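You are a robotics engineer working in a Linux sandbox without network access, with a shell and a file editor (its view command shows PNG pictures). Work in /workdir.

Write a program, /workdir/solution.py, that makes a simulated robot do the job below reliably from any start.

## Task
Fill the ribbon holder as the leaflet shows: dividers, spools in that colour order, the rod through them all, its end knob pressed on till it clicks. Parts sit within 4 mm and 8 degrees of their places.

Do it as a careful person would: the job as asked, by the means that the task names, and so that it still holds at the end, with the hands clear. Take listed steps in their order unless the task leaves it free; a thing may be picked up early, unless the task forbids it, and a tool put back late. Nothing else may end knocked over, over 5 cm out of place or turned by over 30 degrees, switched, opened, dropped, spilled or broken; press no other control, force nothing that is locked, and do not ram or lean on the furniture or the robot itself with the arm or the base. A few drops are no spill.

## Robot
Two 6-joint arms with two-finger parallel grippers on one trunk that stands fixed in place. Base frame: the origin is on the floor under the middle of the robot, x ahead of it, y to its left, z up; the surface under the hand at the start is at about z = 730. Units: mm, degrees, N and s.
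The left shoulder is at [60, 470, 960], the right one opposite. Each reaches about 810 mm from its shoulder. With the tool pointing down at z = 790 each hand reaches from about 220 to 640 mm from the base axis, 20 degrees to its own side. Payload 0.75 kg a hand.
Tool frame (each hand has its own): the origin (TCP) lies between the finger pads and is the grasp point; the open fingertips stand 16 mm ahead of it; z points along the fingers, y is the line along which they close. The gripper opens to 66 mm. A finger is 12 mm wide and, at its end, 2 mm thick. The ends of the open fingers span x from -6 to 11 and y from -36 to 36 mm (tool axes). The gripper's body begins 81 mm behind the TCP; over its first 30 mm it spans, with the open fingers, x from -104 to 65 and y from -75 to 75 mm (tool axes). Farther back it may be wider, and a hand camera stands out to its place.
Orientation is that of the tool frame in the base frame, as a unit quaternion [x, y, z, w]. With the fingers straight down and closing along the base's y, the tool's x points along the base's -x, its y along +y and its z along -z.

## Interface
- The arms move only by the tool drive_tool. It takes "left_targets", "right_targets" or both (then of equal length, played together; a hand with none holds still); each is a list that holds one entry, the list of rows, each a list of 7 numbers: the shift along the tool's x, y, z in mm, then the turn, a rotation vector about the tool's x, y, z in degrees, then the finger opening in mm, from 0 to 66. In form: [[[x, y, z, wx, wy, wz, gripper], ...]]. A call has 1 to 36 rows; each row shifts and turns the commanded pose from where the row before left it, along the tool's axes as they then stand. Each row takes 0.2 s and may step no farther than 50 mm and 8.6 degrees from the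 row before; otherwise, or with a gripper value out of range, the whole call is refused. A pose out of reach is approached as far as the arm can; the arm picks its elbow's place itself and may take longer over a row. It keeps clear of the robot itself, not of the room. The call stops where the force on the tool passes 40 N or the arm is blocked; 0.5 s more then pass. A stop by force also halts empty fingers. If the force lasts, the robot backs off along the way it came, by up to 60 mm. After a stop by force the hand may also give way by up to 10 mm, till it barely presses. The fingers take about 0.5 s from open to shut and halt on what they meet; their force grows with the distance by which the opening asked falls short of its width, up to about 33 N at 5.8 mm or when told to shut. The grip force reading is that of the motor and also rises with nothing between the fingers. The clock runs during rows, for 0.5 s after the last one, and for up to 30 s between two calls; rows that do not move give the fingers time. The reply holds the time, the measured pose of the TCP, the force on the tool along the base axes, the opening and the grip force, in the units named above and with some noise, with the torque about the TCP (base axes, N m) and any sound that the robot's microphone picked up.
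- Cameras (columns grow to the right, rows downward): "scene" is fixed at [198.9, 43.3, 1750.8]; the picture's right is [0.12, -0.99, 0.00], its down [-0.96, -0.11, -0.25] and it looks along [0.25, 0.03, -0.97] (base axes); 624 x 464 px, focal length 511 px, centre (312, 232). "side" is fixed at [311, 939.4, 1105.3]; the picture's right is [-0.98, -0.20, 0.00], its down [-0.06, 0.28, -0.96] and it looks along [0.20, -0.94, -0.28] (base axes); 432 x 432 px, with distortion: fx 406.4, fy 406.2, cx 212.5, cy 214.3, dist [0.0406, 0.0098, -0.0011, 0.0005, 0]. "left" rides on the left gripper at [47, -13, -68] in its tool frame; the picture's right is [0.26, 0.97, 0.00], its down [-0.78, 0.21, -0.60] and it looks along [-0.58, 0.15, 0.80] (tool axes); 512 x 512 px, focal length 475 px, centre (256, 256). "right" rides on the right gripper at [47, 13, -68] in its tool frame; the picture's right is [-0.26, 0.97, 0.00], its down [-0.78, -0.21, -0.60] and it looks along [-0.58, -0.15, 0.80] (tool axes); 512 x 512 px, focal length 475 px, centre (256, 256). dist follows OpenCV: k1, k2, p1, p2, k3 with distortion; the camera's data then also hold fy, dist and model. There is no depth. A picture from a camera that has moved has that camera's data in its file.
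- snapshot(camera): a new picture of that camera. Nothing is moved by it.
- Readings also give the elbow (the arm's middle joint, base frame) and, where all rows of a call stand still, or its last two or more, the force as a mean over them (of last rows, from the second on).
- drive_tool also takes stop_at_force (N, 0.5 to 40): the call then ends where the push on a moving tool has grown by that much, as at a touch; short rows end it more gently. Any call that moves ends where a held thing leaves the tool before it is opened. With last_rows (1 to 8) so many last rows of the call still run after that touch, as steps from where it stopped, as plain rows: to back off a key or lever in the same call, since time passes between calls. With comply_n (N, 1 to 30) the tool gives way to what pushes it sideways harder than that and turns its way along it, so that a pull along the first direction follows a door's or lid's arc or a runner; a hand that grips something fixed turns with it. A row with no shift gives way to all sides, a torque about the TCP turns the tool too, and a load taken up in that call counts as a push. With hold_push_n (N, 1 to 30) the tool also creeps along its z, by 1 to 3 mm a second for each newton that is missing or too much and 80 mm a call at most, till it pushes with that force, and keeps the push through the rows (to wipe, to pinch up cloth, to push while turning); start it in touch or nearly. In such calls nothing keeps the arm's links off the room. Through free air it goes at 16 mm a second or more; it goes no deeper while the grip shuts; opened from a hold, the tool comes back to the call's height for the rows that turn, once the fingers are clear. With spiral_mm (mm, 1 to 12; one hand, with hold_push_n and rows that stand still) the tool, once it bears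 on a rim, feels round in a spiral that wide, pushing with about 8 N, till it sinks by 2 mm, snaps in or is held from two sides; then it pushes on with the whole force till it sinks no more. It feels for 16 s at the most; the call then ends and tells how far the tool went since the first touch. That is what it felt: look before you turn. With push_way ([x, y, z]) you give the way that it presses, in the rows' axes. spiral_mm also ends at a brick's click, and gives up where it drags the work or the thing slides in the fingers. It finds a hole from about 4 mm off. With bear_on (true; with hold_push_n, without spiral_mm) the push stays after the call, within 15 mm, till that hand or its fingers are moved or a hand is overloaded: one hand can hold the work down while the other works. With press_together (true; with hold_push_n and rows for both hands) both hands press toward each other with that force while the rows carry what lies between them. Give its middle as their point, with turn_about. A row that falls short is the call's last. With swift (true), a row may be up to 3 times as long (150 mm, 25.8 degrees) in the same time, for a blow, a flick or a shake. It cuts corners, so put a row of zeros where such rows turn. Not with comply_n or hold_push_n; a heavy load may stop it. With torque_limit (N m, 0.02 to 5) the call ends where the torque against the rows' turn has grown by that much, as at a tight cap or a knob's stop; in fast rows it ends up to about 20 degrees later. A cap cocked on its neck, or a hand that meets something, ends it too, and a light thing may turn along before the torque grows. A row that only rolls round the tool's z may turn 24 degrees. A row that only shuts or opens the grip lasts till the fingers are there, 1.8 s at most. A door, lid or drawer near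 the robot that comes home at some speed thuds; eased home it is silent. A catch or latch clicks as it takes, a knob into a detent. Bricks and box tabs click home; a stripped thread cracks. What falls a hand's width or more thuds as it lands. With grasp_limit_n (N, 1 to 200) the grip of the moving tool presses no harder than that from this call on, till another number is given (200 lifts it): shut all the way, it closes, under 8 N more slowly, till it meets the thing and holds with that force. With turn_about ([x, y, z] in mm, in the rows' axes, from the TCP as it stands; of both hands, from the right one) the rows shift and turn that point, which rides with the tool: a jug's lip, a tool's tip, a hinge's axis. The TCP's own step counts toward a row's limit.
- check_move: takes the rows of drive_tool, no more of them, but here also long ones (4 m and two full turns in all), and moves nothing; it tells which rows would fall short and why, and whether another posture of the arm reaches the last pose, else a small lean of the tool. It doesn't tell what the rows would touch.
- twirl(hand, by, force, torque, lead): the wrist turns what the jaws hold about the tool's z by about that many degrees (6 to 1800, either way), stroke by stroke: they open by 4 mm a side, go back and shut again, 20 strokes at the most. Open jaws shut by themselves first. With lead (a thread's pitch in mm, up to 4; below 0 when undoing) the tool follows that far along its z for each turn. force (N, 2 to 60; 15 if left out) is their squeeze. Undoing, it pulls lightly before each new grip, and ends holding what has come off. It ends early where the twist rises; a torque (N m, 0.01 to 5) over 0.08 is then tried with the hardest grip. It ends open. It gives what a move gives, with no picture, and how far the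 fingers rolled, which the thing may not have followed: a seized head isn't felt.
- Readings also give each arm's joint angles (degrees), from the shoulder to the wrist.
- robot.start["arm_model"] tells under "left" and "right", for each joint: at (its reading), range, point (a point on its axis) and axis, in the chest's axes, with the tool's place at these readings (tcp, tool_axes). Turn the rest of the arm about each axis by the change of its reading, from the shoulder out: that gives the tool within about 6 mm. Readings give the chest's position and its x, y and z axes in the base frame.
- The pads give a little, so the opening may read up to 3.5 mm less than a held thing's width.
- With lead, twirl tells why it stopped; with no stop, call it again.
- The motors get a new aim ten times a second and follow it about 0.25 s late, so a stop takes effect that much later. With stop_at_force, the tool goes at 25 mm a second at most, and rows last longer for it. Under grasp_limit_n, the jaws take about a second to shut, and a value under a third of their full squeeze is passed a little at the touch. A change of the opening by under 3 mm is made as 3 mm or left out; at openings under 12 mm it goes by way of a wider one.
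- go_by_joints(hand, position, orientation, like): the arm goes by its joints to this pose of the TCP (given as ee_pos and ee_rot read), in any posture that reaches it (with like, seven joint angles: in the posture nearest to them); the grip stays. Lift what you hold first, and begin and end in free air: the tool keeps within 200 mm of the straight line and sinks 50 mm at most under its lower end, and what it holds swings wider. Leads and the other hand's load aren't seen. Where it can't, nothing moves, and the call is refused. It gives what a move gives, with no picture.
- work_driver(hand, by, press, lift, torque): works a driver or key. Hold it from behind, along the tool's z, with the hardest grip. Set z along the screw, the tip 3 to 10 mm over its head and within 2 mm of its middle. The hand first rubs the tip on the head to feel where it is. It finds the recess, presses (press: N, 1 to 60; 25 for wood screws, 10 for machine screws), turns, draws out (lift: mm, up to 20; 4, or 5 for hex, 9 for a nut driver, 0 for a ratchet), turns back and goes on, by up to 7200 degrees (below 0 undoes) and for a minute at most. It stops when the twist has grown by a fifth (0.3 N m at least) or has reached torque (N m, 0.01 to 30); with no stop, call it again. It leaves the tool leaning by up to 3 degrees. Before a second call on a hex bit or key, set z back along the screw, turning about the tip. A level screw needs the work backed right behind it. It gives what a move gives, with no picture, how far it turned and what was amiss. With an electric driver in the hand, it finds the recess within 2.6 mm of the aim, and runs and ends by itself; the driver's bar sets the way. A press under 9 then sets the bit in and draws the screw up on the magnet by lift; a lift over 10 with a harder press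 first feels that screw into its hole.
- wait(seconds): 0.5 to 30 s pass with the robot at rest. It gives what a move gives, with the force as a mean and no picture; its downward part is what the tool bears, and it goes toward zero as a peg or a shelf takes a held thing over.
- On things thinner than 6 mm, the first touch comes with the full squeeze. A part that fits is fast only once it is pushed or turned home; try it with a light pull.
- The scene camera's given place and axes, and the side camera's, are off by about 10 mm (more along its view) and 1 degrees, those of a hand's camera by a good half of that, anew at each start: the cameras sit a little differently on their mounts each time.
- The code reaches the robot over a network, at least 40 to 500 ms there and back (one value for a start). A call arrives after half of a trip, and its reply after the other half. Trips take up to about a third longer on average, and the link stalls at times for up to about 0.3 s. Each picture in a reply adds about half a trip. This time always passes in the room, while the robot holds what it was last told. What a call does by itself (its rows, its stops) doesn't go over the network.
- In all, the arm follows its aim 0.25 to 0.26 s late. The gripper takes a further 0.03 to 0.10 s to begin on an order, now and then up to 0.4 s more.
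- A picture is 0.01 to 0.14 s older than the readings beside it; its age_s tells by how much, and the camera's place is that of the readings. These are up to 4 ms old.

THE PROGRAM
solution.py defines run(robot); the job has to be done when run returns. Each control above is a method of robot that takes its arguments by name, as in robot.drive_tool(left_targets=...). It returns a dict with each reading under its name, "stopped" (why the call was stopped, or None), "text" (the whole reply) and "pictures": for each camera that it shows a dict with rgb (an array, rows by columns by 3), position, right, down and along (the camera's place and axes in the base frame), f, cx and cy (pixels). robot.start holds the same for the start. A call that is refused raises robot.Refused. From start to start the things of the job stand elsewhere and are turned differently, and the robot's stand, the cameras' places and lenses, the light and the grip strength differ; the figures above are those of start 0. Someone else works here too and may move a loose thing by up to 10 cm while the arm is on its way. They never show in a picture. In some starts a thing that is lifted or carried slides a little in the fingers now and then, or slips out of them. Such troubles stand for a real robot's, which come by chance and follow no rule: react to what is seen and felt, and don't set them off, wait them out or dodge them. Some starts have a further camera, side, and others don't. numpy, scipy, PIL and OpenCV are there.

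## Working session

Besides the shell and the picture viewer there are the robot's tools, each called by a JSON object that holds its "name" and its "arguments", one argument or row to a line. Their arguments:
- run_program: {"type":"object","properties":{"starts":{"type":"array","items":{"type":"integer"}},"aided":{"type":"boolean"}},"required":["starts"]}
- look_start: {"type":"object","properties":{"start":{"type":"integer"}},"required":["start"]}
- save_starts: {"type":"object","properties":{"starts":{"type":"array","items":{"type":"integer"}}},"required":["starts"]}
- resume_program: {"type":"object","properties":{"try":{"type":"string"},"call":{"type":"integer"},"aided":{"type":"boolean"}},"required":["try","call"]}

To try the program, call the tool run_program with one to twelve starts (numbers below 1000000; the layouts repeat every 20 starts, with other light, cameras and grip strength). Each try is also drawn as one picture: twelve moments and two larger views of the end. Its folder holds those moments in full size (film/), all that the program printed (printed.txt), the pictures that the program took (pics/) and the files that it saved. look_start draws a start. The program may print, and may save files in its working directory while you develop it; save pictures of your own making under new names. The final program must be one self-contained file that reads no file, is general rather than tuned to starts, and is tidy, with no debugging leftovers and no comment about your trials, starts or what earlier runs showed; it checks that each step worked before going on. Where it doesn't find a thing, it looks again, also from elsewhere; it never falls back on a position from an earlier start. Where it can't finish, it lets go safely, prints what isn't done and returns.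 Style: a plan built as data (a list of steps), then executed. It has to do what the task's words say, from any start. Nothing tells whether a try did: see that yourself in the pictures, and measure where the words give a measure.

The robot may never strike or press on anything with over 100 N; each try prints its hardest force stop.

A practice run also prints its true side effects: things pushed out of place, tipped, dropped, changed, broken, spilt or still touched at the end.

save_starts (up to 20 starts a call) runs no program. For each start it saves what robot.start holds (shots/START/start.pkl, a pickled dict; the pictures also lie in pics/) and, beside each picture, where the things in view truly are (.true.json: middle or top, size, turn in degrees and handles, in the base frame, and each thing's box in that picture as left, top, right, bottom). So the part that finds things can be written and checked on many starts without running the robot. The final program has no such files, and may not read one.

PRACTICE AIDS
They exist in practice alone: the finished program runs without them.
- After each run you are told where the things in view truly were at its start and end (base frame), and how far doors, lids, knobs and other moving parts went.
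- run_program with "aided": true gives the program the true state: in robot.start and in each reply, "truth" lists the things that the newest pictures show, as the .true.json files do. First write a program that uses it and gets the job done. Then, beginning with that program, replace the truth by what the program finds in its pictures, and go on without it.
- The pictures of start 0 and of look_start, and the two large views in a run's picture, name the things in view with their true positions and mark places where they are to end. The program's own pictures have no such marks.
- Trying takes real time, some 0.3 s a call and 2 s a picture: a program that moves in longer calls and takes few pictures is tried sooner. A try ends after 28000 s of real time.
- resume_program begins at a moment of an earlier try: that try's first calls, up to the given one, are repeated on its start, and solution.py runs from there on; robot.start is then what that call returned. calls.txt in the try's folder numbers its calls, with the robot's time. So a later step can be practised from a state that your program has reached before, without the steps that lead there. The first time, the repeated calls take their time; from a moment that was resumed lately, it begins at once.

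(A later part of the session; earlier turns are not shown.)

```bash
cd /workdir; cat src/4_bench.py; cat dev/hooks.py dev/common.py dev/e7.py dev/b.sh dev/v.py dev/dbg.py
```

```text
# ------------------------------------------------------------------ the bench

BOARD_HEIGHT = 739
WOOD = np.array([210, 175, 125.0])
# Hue, its leeway, and the ranges of saturation and brightness, once the board is balanced to WOOD.
COLOURS = {
    "red": (355, 11, 0.45, 1, 0.25, 1), "orange": (19, 6, 0.6, 1, 0.52, 1), "yellow": (46, 6, 0.58, 1, 0.45, 1),
    "green": (92, 20, 0.3, 1, 0.2, 1), "purple": (272, 25, 0.22, 1, 0.18, 1), "teal": (187, 18, 0.22, 1, 0.2, 1),
    "brown": (22, 10, 0.3, 0.75, 0.1, 0.45), "black": (0, 180, 0, 0.25, 0, 0.33),
}


class Part(Thing):
    """A loose thing, with its colour and its width in the fingers."""

    def __init__(self, name, shape, colour, width, doubt, play):
        super().__init__(name, shape, None, doubt)
        self.colour, self.width, self.play = colour, width, play


def find_mat(picture):
    """The pose, in the base frame, of the dark mat that frames the holder."""
    step, margin = 4, 35
    spots = np.stack(np.meshgrid(np.arange(0, 900, step), np.arange(-700, 700, step), BOARD_HEIGHT,
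                                 indexing="ij"), -1)[:, :, 0]
    top = cv2.remap(cv2.GaussianBlur(np.log(picture.light[..., 0] + 400), (0, 0), 1),
                    np.float32(picture.project(spots)), None, cv2.INTER_LINEAR, borderMode=cv2.BORDER_REPLICATE)
    patch = spots[:2 * margin + 1, :2 * margin + 1] - spots[margin, margin]
    found = []
    for angle in range(-90, 90, 4):
        x, y, _ = np.moveaxis(abs(carry(turn(z=-angle), patch)), -1, 0)
        dark = (x < MAT_X) & (y < MAT_Y) & ((x > 40) | (y > HOLDER_END + 4))
        likeness = cv2.matchTemplate(top, np.float32(~dark), cv2.TM_CCOEFF_NORMED)
        row, column = np.unravel_index(likeness.argmax(), likeness.shape)
        found.append((likeness[row, column], shift(*spots[row + margin, column + margin]) @ turn(z=angle)))
    return max(found, key=lambda entry: entry[0])[1]


def blobs(picture, colour, height):
    """Patches of a colour over the board, the largest first, each as points at this height."""
    pixels = np.stack(np.meshgrid(*map(np.arange, picture.size)), -1)
    spots = picture.on_level(pixels, height)
    outside = np.maximum(abs(spots[..., 0] - np.mean(BOARD_X)) - np.ptp(BOARD_X) / 2, abs(spots[..., 1]) - BOARD_Y[1])
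    clear = picture.covered == 0
    if ((outside < 0) & clear).sum() < 2000:
        return []
    board = picture.rgb[(outside < 0) & clear]
    wood = np.median(board[board[:, 0] >= np.percentile(board[:, 0], 30)], axis=0)
    hue, saturation, value = cv2.split(cv2.cvtColor(np.float32(picture.rgb * WOOD / wood / 255), cv2.COLOR_RGB2HSV))
    centre, leeway, pale, rich, dark, bright = COLOURS[colour]
    mask = (abs((hue - centre + 180) % 360 - 180) <= leeway) & (saturation >= pale) & (saturation <= rich)
    mask &= (value >= dark) & (np.minimum(value, 1) <= bright) & clear & (outside < 60)
    count, labels = cv2.connectedComponents(cv2.dilate(np.uint8(mask), np.ones((3, 3), np.uint8)))
    area = (norm(spots - picture.camera[:3, 3], axis=-1) / picture.focal[0]) ** 2 * mask
    sizes = np.bincount(labels.ravel(), area.ravel(), count)
    return [spots[(labels == k) & mask] for k in np.argsort(-sizes) if sizes[k] > 40]


class Bench:
    """Both arms, and what is known about the things on the board."""

    def __init__(self, robot):
        self.robot = robot
        self.left, self.right = self.arms = Arm(robot, "left"), Arm(robot, "right")
        self.board = Thing("board", BOARD, np.eye(4))
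        self.holder = Thing("holder", HOLDER, shift(z=MAT_TOP), (1, 1, 0, 0, 0, 0.7))
        self.dividers = [Part(f"divider {k + 1}", DIVIDER, "brown", 4, (1, 0.7, 0.3, 2, 0.3, 1),
                              (1.2, 0.5, 1.2, 1, 1.5, 0.5)) for k in range(4)]
        self.spools = {colour: Part(f"{colour} spool", SPOOL, colour, 18, (1.5, 1.5, 0.4, 0.5, 0, 2),
                                    (1.5, 0.7, 1.5, 1.5, 0, 1))
                       for colour in ("red", "orange", "yellow", "green", "purple")}
        self.rod = Part("rod", ROD, "black", 22, (0.7, 2, 0.5, 0.5, 0, 0.5), (0.5, 1.5, 1.5, 2, 0, 1))
        self.knob = Part("knob", KNOB, "teal", 22, (2, 2, 0.5, 0, 0, 0), (1.5, 1.5, 1.5, 3, 3, 0))
        self.parts = [*self.dividers, *self.spools.values(), self.rod, self.knob]
        self.overhead = None

    def lying(self):
        """The things whose place is known and that no hand holds."""
        held = [arm.held for arm in self.arms]
        return [self.board, self.holder] + [part for part in self.parts if part.pose is not None and part not in held]

    def park(self, arm):
        """Take a hand to its own side, out of the other's way and out of the scene camera's view."""
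        rest = arm.base @ shift(270, 500 if arm is self.left else -500, BOARD_HEIGHT + 240) @ DOWN
        here = arm.tool
        if norm(rest[:3, 3] - here[:3, 3]) > 50:
            arm.move((shift(z=max(rest[2, 3] - 90 - here[2, 3], 0)) @ here, FAST), (rest, FAST))

    def scene_picture(self):
        for arm in self.arms:
            self.park(arm)
        picture = Picture(self.robot.snapshot(camera="scene")["pictures"]["scene"])
        if self.overhead is not None:
            picture.camera = self.overhead
        return picture

    def find_board(self):
        picture = self.scene_picture()
        mat = find_mat(picture)
        things = [self.board, self.holder.copy(doubt=(4, 4, 0, 0, 0, 4))]
        fit = max((Fit(picture, inv(mat @ turn(z=angle)) @ picture.given, things,
                       np.diag([5, 5, 15, 1, 1, 2.5]), np.zeros(3)) for angle in (0, 180)), key=lambda f: f.matches)
        if fit.support < 0.6:
            raise Trouble("the work board was not found")
        picture.camera = self.overhead = fit.camera
        self.holder.pose = fit.things[1].pose
        pixels = picture.project([(0, 0, 0), (0, 300, 0), (0, -300, 0)])
        picture.camera = picture.given
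        middle, left, right = picture.on_level(pixels, BOARD_HEIGHT)
        for arm in self.arms:
            arm.base = inv(shift(*middle) @ turn(z=np.degrees(np.arctan2(*(left - right)[:2] * [-1, 1]))))
        picture.camera = self.overhead
        for divider, y in zip(self.dividers, RACK_SLOTS):
            divider.pose = shift(RACK_X, y)
        self.rod.pose = shift(STAND_X, STAND_Y + 75, STAND_HEIGHT)
        for colour, spool in self.spools.items():
            x, y, _ = blobs(picture, colour, 40)[0].mean(0)
            spool.pose = shift(x, y, SPOOL_RADIUS)
        x, y, _ = blobs(picture, "teal", 14)[0].mean(0)
        self.knob.pose = shift(x, y)
        fit = Fit(picture, self.overhead, [t.copy(doubt=np.array(t.doubt) * [3, 3, 0, 0, 0, 1]) for t in self.lying()])
        for thing, fitted in zip(self.lying(), fit.things):
            thing.pose = fitted.pose

    def vantage(self, arm, point, distance):
        """A pose within reach from which the hand camera looks at a point."""
        shoulder = carry(arm.base, arm.chain.points[1])
        bearing = np.degrees(np.arctan2(*(point - shoulder)[1::-1]))
        for extra, lean in itertools.product((0, 40, 80, 130), (0, 10, 20)):
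            pose = turn(z=bearing * 0.6) @ turn(y=-lean) @ DOWN
            camera = pose @ arm.mount
            pose = shift(*(point - camera[:3, 3] - (distance + extra) * camera[:3, 2])) @ pose
            if arm.joints_for(pose) is not None:
                return pose
        raise Trouble(f"the {arm.side} camera cannot get a view")

    def look(self, arm, focus=None, doubt=None):
        """Take a picture with a hand camera and bring the arm and all things in view up to date."""
        picture = arm.picture()
        picture.cover_fingers(arm.mount, arm.gap)
        if arm.held:
            self.look_at_held(arm, picture)
            picture.cover(carry(arm.hold, arm.held.shape.corners))
        things = self.lying()
        guesses = [thing.copy(doubt=doubt if thing is focus else None) for thing in things]
        for widen in (1, 2.5):
            fit = arm.fit(picture, guesses, widen)
            if fit.support > 0.55:
                break
        for thing, fitted in zip(things, fit.things):
            thing.seen, thing.support = fitted.seen, fitted.support
        if fit.support > 0.55 and fit.matches > 25:
            arm.learn(fit)
            for thing, fitted in zip(things, fit.things):
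                if fitted.seen > 15 and fitted.support > 0.5:
                    thing.pose = fitted.pose
        return picture

    def look_at_held(self, arm, picture):
        part = arm.held
        fit = Fit(picture, arm.mount, [part.copy(arm.hold, part.play)])
        part.seen, part.support = fit.things[0].seen, fit.things[0].support
        if part.support > 0.5:
            arm.hold = fit.things[0].pose

# ---------------- dev hooks
import pickle, time, os
np.set_printoptions(suppress=True, linewidth=200, precision=1)
DEV = dict(n=0, calls=0, log=[], truth=None, t=0)
def say(*a):
    with open('dev.txt', 'a') as f: print('[c%d t%.0f]' % (DEV['calls'], DEV['t']), *a, file=f)
class Rec:
    def __init__(s, robot): s.r = robot; s.start = DEV['start'] = robot.start; s.Refused = robot.Refused
    def __getattr__(s, name):
        if name.startswith('__') or name == 'r': raise AttributeError(name)
        f = getattr(s.r, name)
        def call(**kw):
            r = f(**kw); DEV['calls'] += 1; DEV['t'] = r.get('clock', DEV['t'])
            if name == 'snapshot': DEV['shot'] = r['pictures'][kw['camera']]
            if r.get('truth'): DEV['truth'] = r['truth']
            extra = [l for l in r['text'].split('\n') if not l.startswith(('left', 'right', 'chest', 'clock'))]
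            if name != 'snapshot' and (extra or r['stopped']): say('  TEXT', r['stopped'], extra)
            return r
        return call
    def __getstate__(s): return {}
def overlay(fits, label):
    p = fits[-1].picture; keep = p.camera
    im = (255 * (p.rgb[:, :, ::-1] / 255) ** .75).astype(np.uint8).copy()
    for fit in fits:
        p.camera = fit.camera
        if len(fit.points) >= 8:
            px = p.project(fit.points); off, w = p.find_edges(px, fit.normals, 3)
            for q, a, o in zip(px, w, off):
                cv2.circle(im, tuple((q * 16).astype(int)), 14, (255, 0, 0) if a < .2 else (0, 255, 0) if abs(o) < 1 else (0, 0, 255), -1, cv2.LINE_AA, 4)
    p.camera = keep
    if im.shape[0] == im.shape[1]: im = im[::-1, ::-1].copy()
    cv2.putText(im, label, (3, 18), 0, .65, (0, 255, 255), 2)
    cv2.imwrite('v%03d.jpg' % DEV['calls'], im, [1, 88])
_fit_init = Fit.__init__
FITS = []
def _fit(self, *a, **k): _fit_init(self, *a, **k); FITS.append(self)
Fit.__init__ = _fit
_look = Bench.look
def look(self, arm, *a, **k):
    FITS.clear(); T0 = arm.tool; h0 = arm.hold; e0 = arm.errors.copy()
    try: return _look(self, arm, *a, **k)
    finally:
        if FITS:
            f = FITS[-1]; held = [x for x in FITS[:-1] if len(x.things) == 1][-1:]
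            say('  look', arm.side[0], 'n%d sup%.2f' % (len(f.points), f.support), 'dtool', twist(arm.tool, T0),
                ' '.join('%s:%d/%.2f' % (t.name.replace('divider ', 'd').replace(' spool', ''), t.seen, t.support) for t in f.things if t.seen > 10),
                ('HELD %d/%.2f %s' % (held[0].things[0].seen, held[0].things[0].support, twist(inv(h0) @ arm.hold, np.eye(4)))) if held and arm.held else '')
            overlay(held + [f], '%d %s' % (DEV['calls'], arm.side))
            if DEV.get('keep'): pickle.dump(dict(shot=DEV['shot'], side=arm.side, mount=arm.mount, gap=arm.gap, fits=[dict(camera=x.camera, things=[(t.name, t.pose, t.seen, t.support) for t in x.things]) for x in held + [f]]), open('k%03d.pkl' % DEV['calls'], 'wb'))
Bench.look = look
def P(pose): return twist(pose, np.eye(4))
def things_of(b): return [b.holder] + b.parts
def checkpoint(bench, name):
    say('CHECKPOINT', name)
    th = things_of(bench)
    arms = [{k: (th.index(v) if k == 'held' and v is not None else v) for k, v in a.__dict__.items() if k not in ('robot', 'chain')} for a in bench.arms]
    plain = lambda d: {k: v for k, v in d.items() if isinstance(v, (np.ndarray, int, float, str, tuple, bool, type(None))) and not (isinstance(v, tuple) and v and isinstance(v[0], Arm))}
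    pickle.dump(dict(start=DEV['start'], arms=arms, things=[plain(t.__dict__) for t in th], bench=plain(bench.__dict__), calls=DEV['calls']), open('cp_%s.pkl' % name, 'wb'))
def restore(robot, path):
    d = pickle.load(open(path, 'rb')); robot.start = DEV['start'] = d['start']; DEV['calls'] = d['calls']
    bench = Bench(robot); th = things_of(bench)
    for a, x in zip(bench.arms, d['arms']):
        a.__dict__.update(x); a.held = None if x['held'] is None else th[x['held']]
    for t, x in zip(th, d['things']): t.__dict__.update({k: v for k, v in x.items() if k not in ('doubt', 'play')})
    bench.__dict__.update(d['bench'])
    return bench

def gripping(part, lean):
    if part.shape is DIVIDER:
        return shift(-14, 0, 27) @ turn(y=-lean) @ DOWN @ shift(z=-FINGER_END)
    return turn(y=-lean) @ shift(z=SPOOL_RADIUS - 10) @ DOWN @ shift(z=-FINGER_END)

def upright(pose):
    return shift(*pose[:3, 3]) @ turn(z=heading(pose))

def pick(bench, arm, part, lean):
    grip = gripping(part, lean)
    arm.opening = part.width + 32
    arm.travel(shift(z=32) @ upright(part.pose) @ grip)
    bench.look(arm, part, np.array(part.doubt) * 2)
    say('part', P(part.pose))
    arm.approach(upright(part.pose) @ grip)
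    bench.look(arm, part)
    say('part', P(part.pose), 'miss', twist(arm.tool, upright(part.pose) @ grip))
    arm.grip(0)
    hold = inv(arm.tool) @ part.pose
    hold = shift(hold[0, 3], 0, hold[2, 3]) @ turn(y=np.degrees(np.arctan2(hold[0, 2], hold[2, 2])))
    arm.held, arm.hold = part, hold
    say('gap', arm.gap, arm.reply[arm.side + '_grip_force'])
    arm.move((shift(z=20) @ arm.tool, 7), (shift(z=60) @ arm.tool, FAST))

def release(bench, arm, opening):
    part = arm.held
    part.pose = arm.tool @ arm.hold
    arm.grip(opening)
    arm.held = None
    arm.move((shift(z=14) @ arm.tool, 7), (shift(z=35) @ arm.tool, FAST))


def lean_for(arm, part, poses):
    for elbow in (50, 32):
        for lean in (10, 15, 20, 25, 30, 35):
            tools = [p @ gripping(part, lean) for p in poses]
            js = [arm.joints_for(shift(z=z) @ t) for t in tools for z in (0, TRAVEL_HEIGHT - t[2, 3])]
            if all(j is not None and j[2] > elbow for j in js): return lean

def begin(robot):
    bench = Bench(robot)
    L, R = bench.arms
    for arm in bench.arms:
        arm.calibrate(Picture(robot.start['pictures'][arm.side]))
    bench.find_board()
    bench.spot = shift(-178, carry(L.base, [300, 0, 0])[1])
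    L.travel(bench.vantage(L, np.array([-20, 0, 0.]), 280)); bench.look(L); bench.park(L)
    R.travel(bench.vantage(R, np.array([-50, -200, 0.]), 280)); bench.look(R)
    R.travel(shift(z=20) @ bench.spot @ gripping(bench.dividers[0], 10)); bench.look(R)
    return bench

def relay(bench, part):
    R = bench.right; spot = bench.spot @ shift(z=SPOOL_RADIUS if part.shape is SPOOL else 0)
    pick(bench, R, part, lean_for(R, part, [part.pose, spot]))
    R.travel(shift(z=10) @ spot @ inv(R.hold)); bench.look(R); say('over', P(R.tool @ R.hold), R.force)
    R.move((shift(z=-1) @ spot @ inv(R.hold), 2.5), free=False); say('down', P(R.tool @ R.hold), R.force)
    release(bench, R, part.width + 36)
    part.pose = upright(shift(z=spot[2, 3] - part.pose[2, 3]) @ part.pose)
    bench.look(R, part); say('stands', P(part.pose))
    bench.park(R)

def run(robot):
    robot = Rec(robot); DEV['keep'] = 1
    bench = begin(robot); L, R = bench.arms
    for part, gy in zip(bench.dividers, GROOVES):
        relay(bench, part)
        pick(bench, L, part, lean_for(L, part, [part.pose, shift(0, gy, 9)]))
        goal = lambda z: bench.holder.pose @ shift(0, gy, HOLDER_FLOOR + z) @ inv(L.hold)
        where = lambda: P(inv(bench.holder.pose @ shift(0, gy, HOLDER_FLOOR)) @ L.tool @ L.hold)
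        L.travel(goal(28)); bench.look(L); say('over', where(), L.force)
        L.approach(goal(22), run=6); bench.look(L); say('over', where(), L.force)
        checkpoint(bench, 'over%d' % gy)
        if gy > 0:
            L.drive([L.command] * 2, hold_push_n=3, spiral_mm=3, push_way=(L.tool[:3, :3].T @ [0, 0, -1]).tolist())
            say('spiral', where(), L.force); bench.look(L); say('seen', where(), P(bench.holder.pose))
            L.drive([L.joints + .3, L.joints + .6], stop_at_force=.5)
        else:
            legs = [(goal(17), 3)] + [(shift(x, y) @ goal(z), 9) for x, y, z in [(0, 1.5, 16), (0, -1.5, 15), (.8, 2, 14.5), (.8, -2, 14), (-.8, 2, 13.5), (-.8, -2, 13), (0, 0, 13)]]
            L.move(*legs, free=False)
            say('wiggle', where(), L.force); bench.look(L); say('seen', where(), P(bench.holder.pose))
            if where()[2] < 16: L.move((goal(0), 3), free=False); say('in', where(), L.force)
        release(bench, L, 16)
        L.opening = 50; L.move((shift(-20, 0, 20) @ L.tool, FAST))
        bench.look(L, part); say('final', P(inv(bench.holder.pose) @ part.pose), P(bench.holder.pose))
        bench.park(L)
    checkpoint(bench, 'dividers')
#!/bin/bash
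# b.sh experiment.py : dev build
cd /workdir; cat src/[1-4]_*.py dev/hooks.py "$@" > solution.py; python3 -m py_compile solution.py; date
import sys,glob,cv2,numpy as np,re
# v.py run cols scale [first last | list]
sys.path.insert(0,'/workdir/dev');from dbg import sheet
fs=sorted(glob.glob('/workdir/runs/'+sys.argv[1]+'/v*.jpg'),key=lambda f:int(re.findall(r'v(\d+)',f)[-1]));n=[int(re.findall(r'v(\d+)',f)[-1]) for f in fs]
sel=[]
for a in sys.argv[4:] or ['0-9999']:
    lo,hi=(a.split('-')*2)[:2];sel+=[f for f,k in zip(fs,n) if int(lo)<=k<=int(hi)]
sheet([cv2.imread(f) for f in sel],int(sys.argv[2]),sc=float(sys.argv[3]))
import sys,os,glob,pickle,json,time
import numpy as np
def lib(*parts):
    g={'__name__':'lib'}
    for f in sorted(glob.glob('/workdir/src/*.py')):
        if not parts or os.path.basename(f)[0] in parts: exec(compile(open(f).read(),f,'exec'),g)
    return g
import cv2
np.set_printoptions(suppress=True,linewidth=200,precision=2)
def show(fit,up=True,sc=1,label=''):
    p=fit.picture;p.camera=fit.camera
    im=cv2.resize((255*(p.rgb[:,:,::-1]/255)**.75).astype(np.uint8),None,fx=sc,fy=sc,interpolation=cv2.INTER_CUBIC)
    if len(fit.points):
        px=p.project(fit.points);off,w=p.find_edges(px,fit.normals,3)
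        for q,a,o in zip(px,w,off):
            cv2.circle(im,tuple(((q+.5)*sc*16-8).astype(int)),14,(255,0,0) if a<.2 else (0,255,0) if abs(o)<1 else (0,0,255),-1,cv2.LINE_AA,4)
    im=im[::-1,::-1].copy() if up else im
    cv2.putText(im,label,(3,14),0,.5,(0,255,255),1);return im
def sheet(ims,cols=3,out='/workdir/tmp/a.png',sc=1):
    H=max(i.shape[0] for i in ims);W=max(i.shape[1] for i in ims)
    ims=[cv2.copyMakeBorder(i,0,H-i.shape[0],0,W-i.shape[1],0) for i in ims]
    cols=min(cols,len(ims))
    while len(ims)%cols: ims.append(np.zeros_like(ims[0]))
    cv2.imwrite(out,cv2.resize(np.vstack([np.hstack(ims[i:i+cols]) for i in range(0,len(ims),cols)]),None,fx=sc,fy=sc,interpolation=cv2.INTER_AREA))
```

```bash
cd /workdir; ls runs/009_start0 | head -80; grep -v TEXT runs/009_start0/dev.txt | cut -c1-230 | head -90
```

```text
calls.txt
cp_dividers.pkl
cp_over-14.pkl
cp_over-42.pkl
cp_over14.pkl
cp_over42.pkl
dev.txt
film
film.png
k005.pkl
k008.pkl
k010.pkl
k012.pkl
k014.pkl
k018.pkl
k022.pkl
k025.pkl
k027.pkl
k031.pkl
k033.pkl
k035.pkl
k040.pkl
k043.pkl
k045.pkl
k049.pkl
k053.pkl
k056.pkl
k058.pkl
k062.pkl
k064.pkl
k066.pkl
k071.pkl
k074.pkl
k076.pkl
k080.pkl
k084.pkl
k087.pkl
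k089.pkl
k093.pkl
k095.pkl
k097.pkl
k101.pkl
k104.pkl
k106.pkl
k110.pkl
k114.pkl
k117.pkl
k119.pkl
k123.pkl
k125.pkl
k127.pkl
k131.pkl
pics
printed.txt
solution.py
v005.jpg
v008.jpg
v010.jpg
v012.jpg
v014.jpg
v018.jpg
v022.jpg
v025.jpg
v027.jpg
v031.jpg
v033.jpg
v035.jpg
v040.jpg
v043.jpg
v045.jpg
v049.jpg
v053.jpg
v056.jpg
v058.jpg
v062.jpg
v064.jpg
v066.jpg
v071.jpg
v074.jpg
v076.jpg
[c5 t11]   look l n733 sup0.84 dtool [  4.2 -17.1  -2.    1.2  -2.5   0.4] board:267/0.88 holder:415/0.82 d1:15/0.80 green:21/0.71 knob:15/1.00 
[c8 t18]   look r n1309 sup0.75 dtool [  7.2 -25.8  -0.4  -1.9   1.3   0.3] board:556/0.82 holder:39/0.72 d1:55/0.36 d2:55/0.32 d3:57/0.35 d4:38/0.71 red:26/0.92 orange:192/0.78 yellow:98/0.81 purple:193/0.80 
[c10 t22]   look r n1211 sup0.74 dtool [ 0.   4.4  0.  -0.1 -0.2 -0.4] board:441/0.59 holder:185/0.77 d1:47/0.81 d2:45/0.76 d3:23/0.83 red:235/0.84 green:167/0.88 purple:67/0.90 
[c12 t26]   look r n515 sup0.72 dtool [-0.2  0.2 -0.4  0.3 -0.1  0.5] board:279/0.65 d1:117/0.87 d2:94/0.69 d3:25/0.94 
[c12 t26] part [  39.2 -189.8    0.9    0.4    0.1    0. ]
[c14 t28]   look r n468 sup0.71 dtool [ 0.1  0.8 -0.2 -0.3 -0.1  0.1] board:263/0.64 d1:136/0.84 d2:62/0.67 
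[c14 t28] part [  38.6 -189.7    1.     0.2    0.1   -0.1] miss [ 0.1  0.4 -0.2 -0.2 -0.2  0.2]
[c15 t30] gap 3.1 33.5
[c18 t36]   look r n148 sup0.72 dtool [ 0.3  0.5  1.4 -0.2  0.2  0. ] board:111/0.78 purple:36/0.53 HELD 64/0.89 [ 0.4  0.5  0.2  0.4 -0.5  0. ]
[c18 t36] over [-176.4 -102.8   13.7   -0.    -0.7    0.2] [-0.1  1.6  2.2]
[c19 t38] down [-176.4 -104.     2.9   -0.1   -0.4    0. ] [-1.3  0.2  8.9]
[c22 t40]   look r n816 sup0.75 dtool [ 2.3  0.1 -1.7 -0.2 -0.  -0.1] board:320/0.69 holder:43/0.73 d1:124/0.70 d2:20/0.76 red:179/0.80 green:111/0.93 purple:15/0.68 
[c22 t40] stands [-174.9 -104.2    0.2    0.4    0.1    0. ]
[c25 t50]   look l n790 sup0.74 dtool [-0.7 -0.2  0.  -0.2  0.2 -0.2] board:207/0.65 holder:224/0.79 d1:134/0.73 green:225/0.78 
[c25 t50] part [-173.9 -104.6    0.6   -0.3    0.2    0.3]
[c27 t52]   look l n817 sup0.72 dtool [ 0.2  0.4  0.1 -0.   0.  -0.2] board:206/0.61 holder:157/0.80 d1:179/0.70 red:17/0.71 green:258/0.77 
[c27 t52] part [-173.9 -104.3    0.6   -0.2    0.2    0.3] miss [ 2.  -0.9 -0.   0.2 -0.3 -0. ]
[c28 t53] gap 3.1 33.0
[c31 t59]   look l n267 sup0.85 dtool [ 1.  -3.7  0.5  0.1  0.3 -0.3] board:31/0.79 holder:236/0.86 HELD 70/0.91 [-0.2  0.3  0.6  0.8 -0.2  0.6]
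[c31 t59] over [-0.9 -6.  29.7  0.5  0.6  0.4] [0.2 0.1 2.8]
[c33 t61]   look l n236 sup0.85 dtool [-0.2 -0.  -0.1  0.1 -0.1  0.2] board:31/1.00 holder:205/0.83 HELD 67/0.75 [ 0.6 -0.1  1.   0.1 -1.1 -0.3]
[c33 t61] over [-3.1 -2.2 22.4  0.1 -0.9 -0.5] [-2.4  0.1  1.8]
[c33 t61] CHECKPOINT over42
[c34 t79] spiral [-2.8 -3.  18.8  0.1 -1.5 -3.1] [-0.3  2.1  6.2]
[c35 t79]   look l n230 sup0.85 dtool [ 0.   0.  -0.2 -0.  -0.   0.1] board:31/1.00 holder:199/0.83 HELD 72/0.61 [-2.2 -0.2  0.  -0.1  1.  -0.6]
[c35 t79] seen [-4.5 -2.7 18.6  0.1 -0.5 -4. ] [ 1.1 -0.3  1.   0.   0.   0.2]
[c40 t83]   look l n521 sup0.73 dtool [-2.1  0.1 -0.7  0.  -0.4  0. ] board:119/1.00 holder:283/0.81 d1:119/0.26 
[c40 t83] final [-2.3 39.  26.6 -0.  -0.6 -4.3] [-0.3 -0.3  1.   0.   0.   0.3]
[c43 t92]   look r n598 sup0.76 dtool [-1.4  0.8  1.   0.3 -0.2  0.3] board:366/0.79 d2:120/0.73 d3:87/0.67 d4:25/0.75 
[c43 t92] part [  40.2 -230.1    0.3    0.1   -0.3    0. ]
[c45 t94]   look r n580 sup0.74 dtool [ 0.5  0.4  0.1 -0.  -0.1  0.1] board:366/0.74 d2:139/0.73 d3:68/0.74 
[c45 t94] part [  39.9 -230.     0.5    0.2   -0.3    0.1] miss [ 2.8  1.5  1.8  0.4 -0.1 -0.1]
[c46 t95] gap 3.4 32.4
[c49 t101]   look r n104 sup0.76 dtool [-0.6  0.4  1.5 -0.4  0.4 -0.2] board:97/0.81 HELD 68/0.92 [-0.3  0.4  1.   0.2  0.2  0. ]
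[c49 t101] over [-176.9 -106.2   13.6   -0.3    0.2   -0.1] [ 0.  -0.4  2.5]
[c50 t103] down [-175.4 -106.6    3.9   -0.5   -0.3   -0.2] [-2.7 -6.7  9.6]
[c53 t106]   look r n864 sup0.73 dtool [ 2.  -0.3 -2.1 -0.  -0.1  0.1] board:329/0.64 holder:75/0.75 d2:122/0.68 red:174/0.85 green:159/0.82 
[c53 t106] stands [-172.8 -106.9    0.4    0.1    0.     0.6]
[c56 t115]   look l n792 sup0.71 dtool [ 1.3 -0.6 -0.3 -0.2  0.2  0.1] board:214/0.63 holder:223/0.71 d2:127/0.68 green:228/0.78 
[c56 t115] part [-172.7 -107.6    0.4   -0.3    0.2    0.9]
[c58 t117]   look l n838 sup0.74 dtool [-0.3  0.2 -0.1 -0.  -0.  -0.1] board:211/0.62 holder:164/0.82 d2:174/0.71 red:42/0.93 green:247/0.79 
[c58 t117] part [-172.9 -107.4    0.5   -0.     0.1    0.8] miss [ 1.4 -0.8  0.9 -0.  -0.5 -0. ]
[c59 t119] gap 3.4 32.9
[c62 t124]   look l n302 sup0.63 dtool [ 1.3 -0.5  0.5 -0.1  0.4 -0.1] board:12/0.51 holder:190/0.84 d1:100/0.25 HELD 71/0.81 [-1.2  0.1  0.6  0.6  1.2  0.5]
[c62 t124] over [-4.7 -2.  29.8  0.1  1.3  0.3] [ 1.4 -0.6  3. ]
[c64 t126]   look l n281 sup0.58 dtool [-0.2  0.1 -0.1 -0.  -0.1 -0. ] holder:170/0.81 d1:102/0.22 HELD 71/0.88 [-0.4 -0.   0.  -0.2  0.2  0.2]
[c64 t126] over [-2.6 -1.3 22.6 -0.2  0.3 -0.3] [-2.5  1.8  1.9]
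[c64 t126] CHECKPOINT over14
[c65 t146] spiral [-3.3 -1.3  2.  -0.4 -0.2 -0.8] [ 2.7 -3.5  6.3]
[c66 t146]   look l n231 sup0.65 dtool [ 1.2  0.4  0.2 -0.2  0.2 -0. ] holder:146/0.87 d1:79/0.21 HELD 71/0.48 [0. 0. 0. 0. 0. 0.]
[c66 t146] seen [-1.7 -0.3  2.2 -0.6  0.  -0.3] [ 0.9 -1.2  1.   0.   0.  -0.1]
[c71 t150]   look l n671 sup0.65 dtool [-2.2  0.1  0.2  0.3 -0.4  0. ] board:88/0.62 holder:340/0.85 d1:136/0.19 d2:107/0.64 
[c71 t150] final [-1.7 13.8 10.1 -0.2  0.1 -0. ] [-1.4 -0.9  1.   0.   0.  -0.3]
[c74 t159]   look r n616 sup0.84 dtool [-0.2  1.2  0.6  0.  -0.4  0.1] board:416/0.86 d3:121/0.79 d4:79/0.85 
[c74 t159] part [  39.9 -270.1    0.4   -0.2   -0.4   -0.1]
[c76 t161]   look r n576 sup0.79 dtool [ 0.6  0.4 -0.7 -0.1 -0.1 -0. ] board:380/0.78 d3:137/0.78 d4:59/0.92 
[c76 t161] part [  39.7 -270.1    0.5   -0.2   -0.2   -0.1] miss [-0.7  2.8 -1.4  0.2  0.1 -0.2]
[c77 t162] gap 3.1 33.5
[c80 t168]   look r n105 sup0.79 dtool [-1.7 -0.4  1.  -0.1  0.3 -0.1] board:92/0.82 HELD 59/0.90 [ 1.5  0.4  0.9  0.2  0.1 -0.1]
[c80 t168] over [-177.8 -106.9   10.    -0.5    0.1   -0.2] [-3.2 -8.   0.9]
[c81 t170] down [-175.6 -105.2    3.7   -0.    -0.3   -0.1] [-1.  -2.1  8.6]
[c84 t172]   look r n936 sup0.78 dtool [ 0.  -0.1 -2.5  0.3 -0.4 -0. ] board:316/0.73 holder:81/0.70 d3:139/0.69 red:179/0.83 green:221/0.87 
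[c84 t172] stands [-174.6 -104.9    0.1    0.2    0.     0.1]
[c87 t182]   look l n804 sup0.74 dtool [-0.7  0.2 -0.3 -0.2 -0.3 -0.4] board:209/0.66 holder:208/0.77 d3:140/0.77 red:15/0.73 green:222/0.79 
[c87 t182] part [-173.1 -104.9    0.4   -0.3    0.3    0.2]
[c89 t184]   look l n867 sup0.75 dtool [-0.   0.1 -0.3 -0.   0.  -0.2] board:218/0.61 holder:153/0.80 d3:176/0.73 red:63/0.90 green:250/0.81 
[c89 t184] part [-173.2 -104.9    0.3   -0.1    0.3    0.4] miss [-0.5 -2.1  0.4  0.1 -0.8 -0.4]
[c90 t186] gap 3.4 33.0
[c93 t191]   look l n331 sup0.74 dtool [ 0.1 -0.2 -0.3  0.1  0.3 -0.2] holder:188/0.91 d1:50/0.13 d2:89/0.73 HELD 58/0.95 [ 1.   0.4  1.7  1.3 -1.9  0.3]
[c93 t191] over [ 0.1 -2.3 31.5  1.1 -1.8  0. ] [ 1.  -0.1  2.1]
[c95 t193]   look l n324 sup0.83 dtool [ 0.5  0.1  0.4  0.   0.2 -0.1] holder:221/0.93 d1:29/0.14 d2:67/0.79 HELD 58/0.89 [-0.  -0.1  0.5 -0.  -0.2  0. ]
[c95 t193] over [-3.6 -4.6 23.1 -0.5  0.2 -0.2] [-0.8  0.6  2.2]
[c95 t193] CHECKPOINT over-14
[c96 t196] wiggle [-1.7 -3.4 20.1 -0.4 -0.1 -0.3] [-2.2  2.   2. ]
[c97 t196]   look l n307 sup0.85 dtool [ 0.5 -0.1  0.2 -0.  -0.1 -0. ] holder:207/0.95 d1:28/0.08 d2:65/0.85 HELD 59/0.83 [-0.5 -0.   0.8  0.2  0.1 -0.1]
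[c97 t196] seen [-2.4 -3.6 21.1 -0.3 -0.1 -0.6] [ 0.2 -1.   1.   0.   0.  -0.6]
[c101 t200]   look l n753 sup0.73 dtool [-1.7 -0.5  0.2 -0.1 -0.2 -0. ] board:106/0.82 holder:347/0.89 d1:85/0.27 d2:96/0.83 d3:119/0.40 
[c101 t200] final [ -0.7 -16.8  29.1  -0.3  -0.1  -0.6] [-1.5 -1.8  1.   0.   0.  -0.5]
[c104 t208]   look r n474 sup0.87 dtool [ 1.3  0.8  0.9 -0.1 -0.1  0.3] board:355/0.89 d4:119/0.82 
[c104 t208] part [  40.2 -310.1    0.3   -0.1   -0.3    0.1]
[c106 t211]   look r n470 sup0.84 dtool [ 0.  -0.1 -0.6 -0.3  0.1  0. ] board:333/0.84 d4:137/0.83 
[c106 t211] part [  39.7 -310.1    0.5   -0.2   -0.1   -0. ] miss [-1.3  0.4 -1.3 -0.  -0.1  0.1]
[c107 t212] gap 2.8 33.5
[c110 t218]   look r n96 sup0.82 dtool [-2.  -0.3 -0.  -0.2  0.4 -0. ] board:96/0.82 HELD 52/0.98 [-0.1  0.5  0.8  0.2  0.9  0.4]
[c110 t218] over [-177.6 -104.7   10.8   -0.4    1.     0.4] [-0.7 -3.   1.5]
[c111 t220] down [-178.9 -102.5    3.2    0.3   -0.3    0. ] [ 0.1  1.9 12.2]
[c114 t222]   look r n847 sup0.77 dtool [ 0.4  0.3 -2.7  0.3 -0.4 -0.1] board:325/0.74 holder:79/0.72 d4:137/0.69 red:188/0.84 green:118/0.84 
[c114 t222] stands [-178.  -103.     0.1   -0.1   -0.    -0.5]
[c117 t232]   look l n809 sup0.68 dtool [ 0.1 -0.3 -0.9 -0.1 -0.2  0.2] board:196/0.64 holder:181/0.68 d2:13/0.54 d3:56/0.30 d4:141/0.75 green:222/0.80 
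[c117 t232] part [-177.1 -103.7    0.3   -0.3    0.2   -0.2]
```

```bash
cd /workdir; python3 dev/v.py 009_start0 3 0.9 22-42; head -50 runs/009_start0/calls.txt | cut -c1-200
```

```text
1 3.3 s drive_tool
2 6.1 s drive_tool
3 6.2 s snapshot
4 10.6 s drive_tool
5 10.7 s snapshot
6 14.2 s drive_tool
7 18.0 s drive_tool
8 18.1 s snapshot
9 21.5 s drive_tool
10 21.6 s snapshot
11 26.1 s drive_tool
12 26.2 s snapshot
13 28.4 s drive_tool
14 28.5 s snapshot
15 29.7 s drive_tool
16 31.6 s drive_tool
17 35.5 s drive_tool
18 35.6 s snapshot
19 37.6 s drive_tool
20 38.6 s drive_tool
21 39.9 s drive_tool
22 40.0 s snapshot
23 44.5 s drive_tool
24 49.5 s drive_tool
25 49.6 s snapshot
26 51.8 s drive_tool
27 51.9 s snapshot
28 53.1 s drive_tool
29 54.9 s drive_tool
30 58.7 s drive_tool
31 58.8 s snapshot
32 61.0 s drive_tool
33 61.1 s snapshot
34 78.6 s drive_tool
35 78.7 s snapshot
36 79.9 s drive_tool
37 80.9 s drive_tool
38 82.3 s drive_tool
39 83.3 s drive_tool
40 83.3 s snapshot
41 87.0 s drive_tool
42 91.6 s drive_tool
43 91.7 s snapshot
44 93.9 s drive_tool
45 94.0 s snapshot
46 95.2 s drive_tool
47 97.0 s drive_tool
48 101.2 s drive_tool
49 101.2 s snapshot
50 103.2 s drive_tool
```

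View /workdir/tmp/a.png

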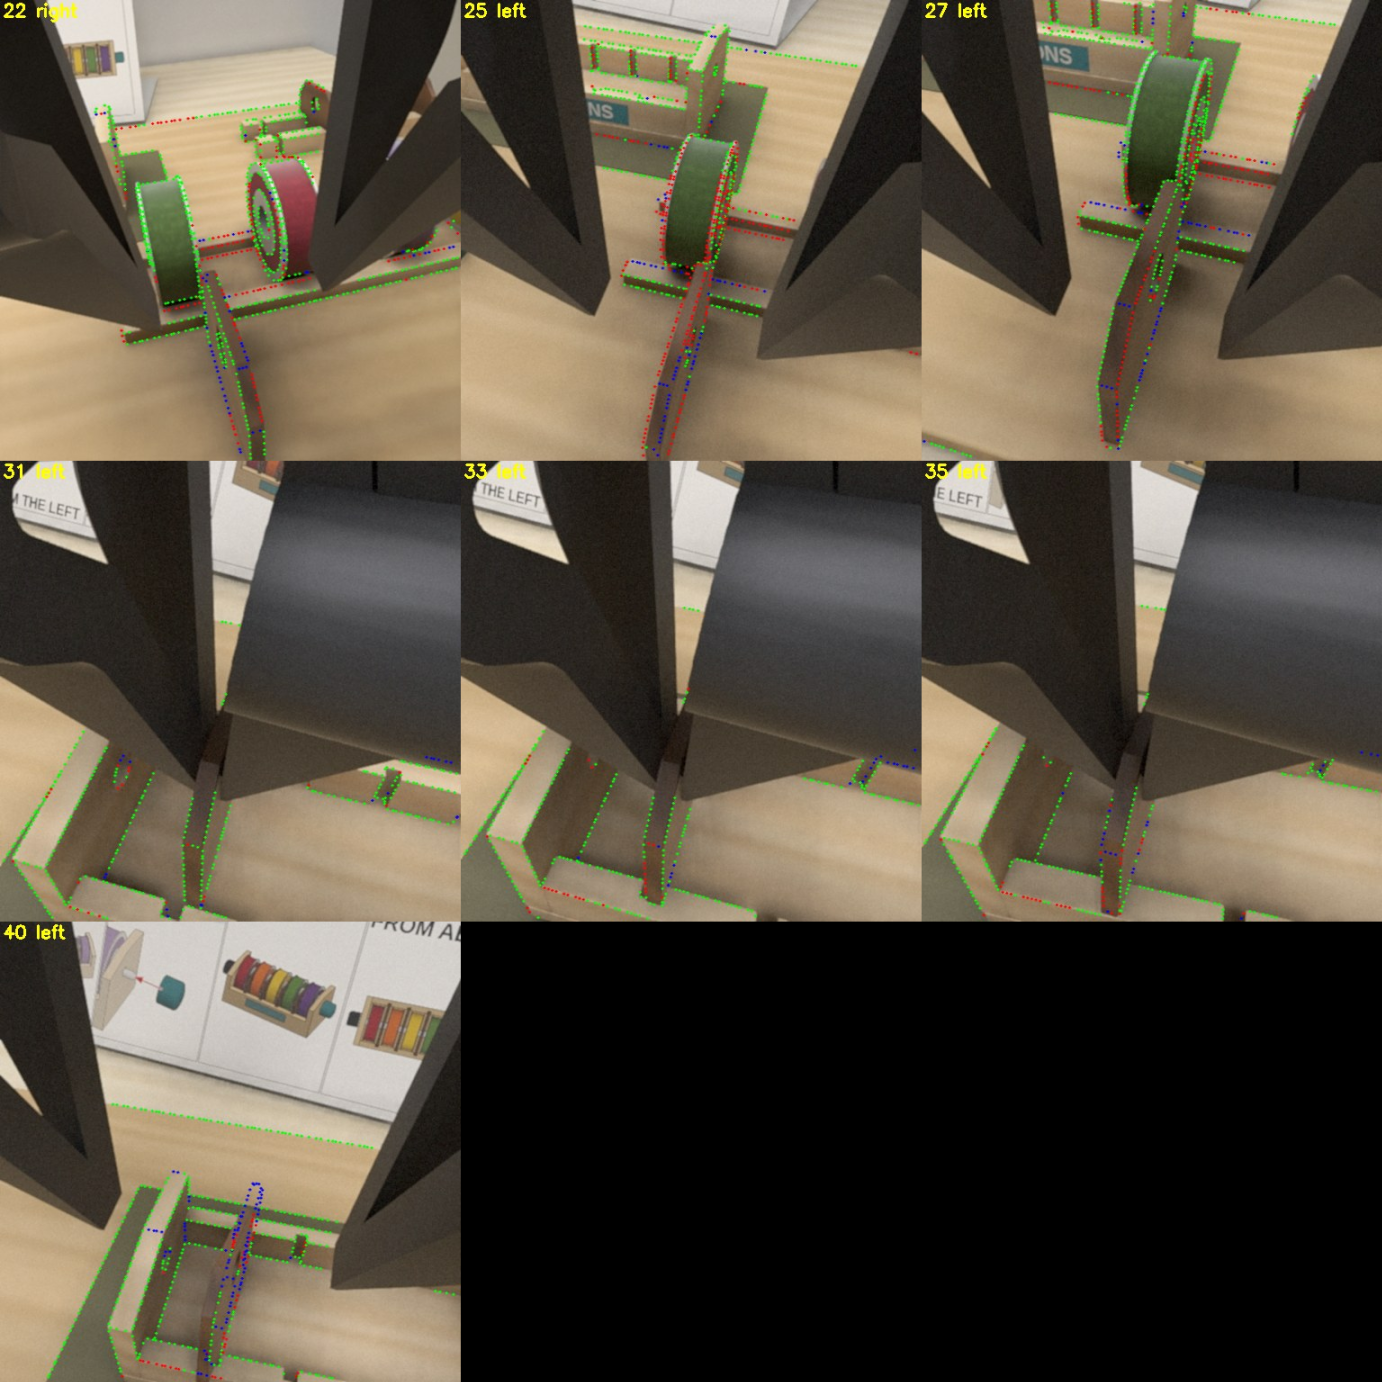

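```bash
cd /workdir; cat dev/e5.py dev/e6.py dev/e4.py dev/base1.py | cut -c1-220; ls runs/005_start0 runs/008_start0 runs/004_start7 | head -60; cat runs/009_start0/printed.txt | head
```

```text
def gripping(part, lean):
    if part.shape is DIVIDER:
        return shift(-14, 0, 27) @ turn(y=-lean) @ DOWN @ shift(z=-FINGER_END)
    return turn(y=-lean) @ shift(z=SPOOL_RADIUS - 10) @ DOWN @ shift(z=-FINGER_END)

def upright(pose):
    return shift(*pose[:3, 3]) @ turn(z=heading(pose))

def pick(bench, arm, part, lean):
    grip = gripping(part, lean)
    arm.opening = part.width + 32
    arm.travel(shift(z=32) @ upright(part.pose) @ grip)
    bench.look(arm, part, np.array(part.doubt) * 2)
    say('part', P(part.pose))
    arm.approach(upright(part.pose) @ grip)
    bench.look(arm, part)
    say('part', P(part.pose), 'miss', twist(arm.tool, upright(part.pose) @ grip))
    arm.grip(0)
    hold = inv(arm.tool) @ part.pose
    hold = shift(hold[0, 3], 0, hold[2, 3]) @ turn(y=np.degrees(np.arctan2(hold[0, 2], hold[2, 2])))
    arm.held, arm.hold = part, hold
    part.play = (1.5, 0.7, 1.5, 1.5, 2, 0.7) if part.shape is DIVIDER else (1.5, 0.7, 1.5, 1.5, 0, 1)
    say('gap', arm.gap, arm.reply[arm.side + '_grip_force'])
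    arm.move((shift(z=20) @ arm.tool, 7), (shift(z=60) @ arm.tool, FAST))

def release(bench, arm, opening):
    part = arm.held
    part.pose = arm.tool @ arm.hold
    arm.grip(opening)
    arm.held = None
    arm.move((shift(z=14) @ arm.tool, 7), (shift(z=35) @ arm.tool, FAST))

def run(robot):
    robot = Rec(robot)
    bench = Bench(robot)
    L, R = bench.arms
    for arm in bench.arms:
        arm.calibrate(Picture(robot.start['pictures'][arm.side]))
    bench.find_board()
    for t in bench.lying(): say(t.name, P(t.pose))
    y0 = carry(L.base, [300, 0, 0])[1]
    spot = shift(-178, y0)
    L.travel(bench.vantage(L, np.array([-20, 0, 0.]), 280)); bench.look(L); bench.park(L)
    R.travel(bench.vantage(R, np.array([-50, -200, 0.]), 280)); bench.look(R)
    R.travel(shift(z=20) @ spot @ gripping(bench.dividers[0], 10)); bench.look(R)
    for part, gy in zip(bench.dividers[:2], GROOVES):
        pick(bench, R, part, 20)
        R.travel(shift(z=8) @ spot @ inv(R.hold)); bench.look(R)
        R.approach(shift(z=4) @ spot @ inv(R.hold), run=4); say('over', P(R.tool @ R.hold), R.force)
        R.move((shift(z=-3) @ spot @ inv(R.hold), 2), free=False); say('down', P(R.tool @ R.hold), R.force)
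        bench.look(R); say('down', P(R.tool @ R.hold), R.force)
        release(bench, R, 36)
        part.pose = upright(shift(z=-part.pose[2, 3]) @ part.pose)
        bench.look(R, part); say('stands', P(part.pose))
        bench.park(R)
        pick(bench, L, part, 10)
        goal = lambda z: bench.holder.pose @ shift(0, gy, HOLDER_FLOOR + z) @ inv(L.hold)
        where = lambda: P(inv(bench.holder.pose @ shift(0, gy, HOLDER_FLOOR)) @ L.tool @ L.hold)
        L.travel(goal(30)); bench.look(L); say('over', where(), L.force)
        L.approach(goal(22), run=6); say('over', where(), L.force); bench.look(L); say('over', where(), L.force)
        checkpoint(bench, 'over%d' % gy)
        for k in range(4):
            if abs(where()[1]) < .4 and abs(where()[0]) < .7: break
            L.approach(goal(22), run=6); say('again', where(), L.force)
        for z in (17, 13, 6, -1):
            L.move((goal(z), 2), free=False); say('in', z, where(), L.force)
            if z == 13: bench.look(L); say('seen', where())
            if where()[2] > z + 4: break
        release(bench, L, 16)
        L.opening = 50; L.move((shift(-20, 0, 20) @ L.tool, FAST))
        bench.look(L, part); say('final', P(inv(bench.holder.pose) @ part.pose), P(bench.holder.pose))
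        bench.park(L)

def run(robot):
    robot = Rec(robot)
    bench = Bench(robot); OUT=[]; rng=np.random.default_rng(1)
    for arm,s in zip(bench.arms,(1,-1)): arm.base=inv(shift(490,122,739))
    for arm in bench.arms: bench.park(arm)
    try:
      for arm,spots in zip(bench.arms,([(-178,-110,10),(0,42,10),(0,-42,15),(-130,283,0),(20,0,25)],[(-178,-110,10),(26,-190,25),(26,-310,15),(-110,-250,10)])):
        for x,y,lean in spots*2:
            for k in range(4):
                pose=shift(x,y,125)@shift(*rng.uniform(-3,3,3))@turn(y=-lean)@DOWN
                lag={w:v.copy() for w,v in arm.lag.items()};q0=arm.joints
                if k==0: arm.approach(pose)
                else: arm.approach(pose,run=6)
                r=arm.reply
                OUT.append(dict(side=arm.side,k=k,q0=q0,want=arm.joints_for(pose,arm.joints),q=arm.joints,cmd=arm.command,ways=arm.ways,lag=lag,miss=twist(arm.tool,pose),J=arm.chain.forward(arm.joints)[1],F=np.r_[arm.for
        bench.park(arm)
    finally: pickle.dump(OUT,open('out.pkl','wb'))

import pickle
class Rec:
    """dev proxy that records every reply"""
    def __init__(s,robot): s.r=robot;s.start=robot.start;s.Refused=robot.Refused;s.log=[]
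    def __getattr__(s,name):
        f=getattr(s.r,name)
        def call(**kw):
            r=f(**kw);s.log.append((name,kw,r));return r
        return call
def run(robot):
    robot=Rec(robot)
    try:
        arms=[Arm(robot,s) for s in('left','right')]
        for a,s in zip(arms,(1,-1)):
            a.calibrate(Picture(robot.start['pictures'][a.side]))
            a.opening=22.
            a.move((shift(270,500*s,980)@DOWN,FAST))
            a.calibrate(a.picture())
        robot.snapshot(camera='scene')
        tr={t['name']:t for t in robot.start['truth']} if isinstance(robot.start['truth'],list) else None
        hx,hy,_=tr['ribbon work board']['centre'];hx+=40
        L,R=arms
        for a,ps in((L,[(hx-110,hy+60,890),(hx-185,0,800)]),(R,[(hx-100,hy-220,890),(hx-185,0,800)])):
            a.opening=66.
            for p in ps:
                a.approach(shift(*p)@turn(y=-10)@DOWN);a.picture()
                print(a.side,np.round(twist(a.tool,shift(*p)@turn(y=-10)@DOWN),1))
            a.move((shift(z=100)@a.tool,FAST),(shift(270,500*(1 if a is L else -1),980)@DOWN,FAST))
    finally: pickle.dump((robot.start,robot.log),open('log.pkl','wb'))
import numpy as np, time, pickle
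from scipy.spatial.transform import Rotation as Rot
DOWN=np.array([[-1.,0,0],[0,1,0],[0,0,-1]])
def rv(*v): return Rot.from_rotvec(np.array(v,float),degrees=True).as_matrix()
def T_of(R,p):
    T=np.eye(4);T[:3,:3]=R;T[:3,3]=p;return T
inv=np.linalg.inv
def diff(A,B): return np.r_[A[:3,3]-B[:3,3],Rot.from_matrix(A[:3,:3]@B[:3,:3].T).as_rotvec(degrees=True)]
LOG=[]
class Kin:
    def __init__(s,start,side):
        m=start['arm_model'][side];k=[0,1,3,4,5,6];s.at=np.array(m['at'])[k];c=np.array([0,0,960.])
        s.pt=np.array(m['point'])[k]+c;s.ax=np.array(m['axis'])[k];s.ax/=np.linalg.norm(s.ax,axis=1)[:,None]
        s.T0=T_of(Rot.from_matrix(np.array(m['tool_axes']).T).as_matrix(),m['tcp']+c)
    def fk(s,q):
        T=np.eye(4);A=[];P=[]
        for a,p,d in zip(s.ax,s.pt,q-s.at):
            A.append(T[:3,:3]@a);P.append(T[:3,:3]@p+T[:3,3]);R=rv(*(a*d));T=T@T_of(R,p-R@p)
        T=T@s.T0;A=np.array(A);P=np.array(P)
        return T,np.vstack([np.cross(A,T[:3,3]-P).T*np.pi/180,A.T])
    def ik(s,T,q):
        for i in range(60):
            F,J=s.fk(q);e=diff(T,F)
            if np.abs(e).max()<1e-4:break
            d=np.linalg.solve(J.T@J+1e-4*np.eye(6),J.T@e);q=q+d*min(1,15/np.abs(d).max())
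        return q,np.abs(e).max()
class Arm:
    def __init__(s,robot,side):
        s.robot=robot;s.side=side;s.r=robot.start;s.kin=Kin(robot.start,side)
        s.T=s.read();s.g=66
    def read(s): return T_of(Rot.from_quat(s.r[s.side+'_ee_rot']).as_matrix(),s.r[s.side+'_ee_pos'])
    def q(s): return np.array(s.r[s.side+'_joint angles'])[[0,1,3,4,5,6]]
    def play(s,Ts,g=None,quiet=False,**kw):
        s.g=s.g if g is None else g;rows=[]
        for T in Ts:
            D=inv(s.T)@T;rows.append([*map(float,D[:3,3]),*map(float,Rot.from_matrix(D[:3,:3]).as_rotvec(degrees=True)),float(s.g)]);s.T=T
        for i in range(0,len(rows),36):
            s.r=s.robot.drive_tool(**{s.side+'_targets':[rows[i:i+36]]},**kw)
        LOG.append(dict(side=s.side,cmd=s.T,r={k:v for k,v in s.r.items() if k!='pictures'}))
        extra=[l for l in s.r['text'].split('\n') if not l.startswith(('left','right','chest','clock'))]
        if not quiet or extra: print(s.side,'t',s.r['clock'],'cmd',np.round(s.T[:3,3],1),'err',np.round(diff(s.read(),s.T),1),'F',s.r[s.side+'_ft_force'],'g',s.r[s.side+'_opening'],extra)
        if s.r['stopped']: s.T=s.read()
        return s.r
    def go(s,p,R=None,g=None,step=30,turn=8,hold=0,**kw):
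        R=s.T[:3,:3] if R is None else R;T=T_of(R,p);e=diff(T,s.T)
        q,bad=s.kin.ik(T,s.q())
        if bad>.01 or q[2]<25: print('unreachable',p,q.round());return None
        n=max(1,int(np.ceil(max(np.linalg.norm(e[:3])/step,np.linalg.norm(e[3:])/turn))))
        return s.play([T_of(rv(*(e[3:]*k/n))@s.T[:3,:3],s.T[:3,3]+e[:3]*k/n) for k in range(1,n+1)]+[T]*hold,g,**kw)
    def snap(s):
        r=s.robot.snapshot(camera=s.side);LOG.append(dict(side=s.side,snap=r['pictures'][s.side],r={k:v for k,v in s.r.items() if k!='pictures'},truth=r.get('truth'),keys=list(r)));return r
def save(robot): pickle.dump((LOG,{k:v for k,v in robot.start.items() if k!='pictures'}),open('log.pkl','wb'))
def ori(yaw=0,lean=0,side=0): return rv(0,0,yaw)@rv(side,0,0)@rv(0,-lean,0)@DOWN
runs/004_start7:
calls.txt
film
film.png
log.pkl
pics
printed.txt
solution.py

runs/005_start0:
calls.txt
film
film.png
out.pkl
pics
printed.txt
solution.py

runs/008_start0:
calls.txt
film
film.png
out.pkl
pics
printed.txt
solution.py
```

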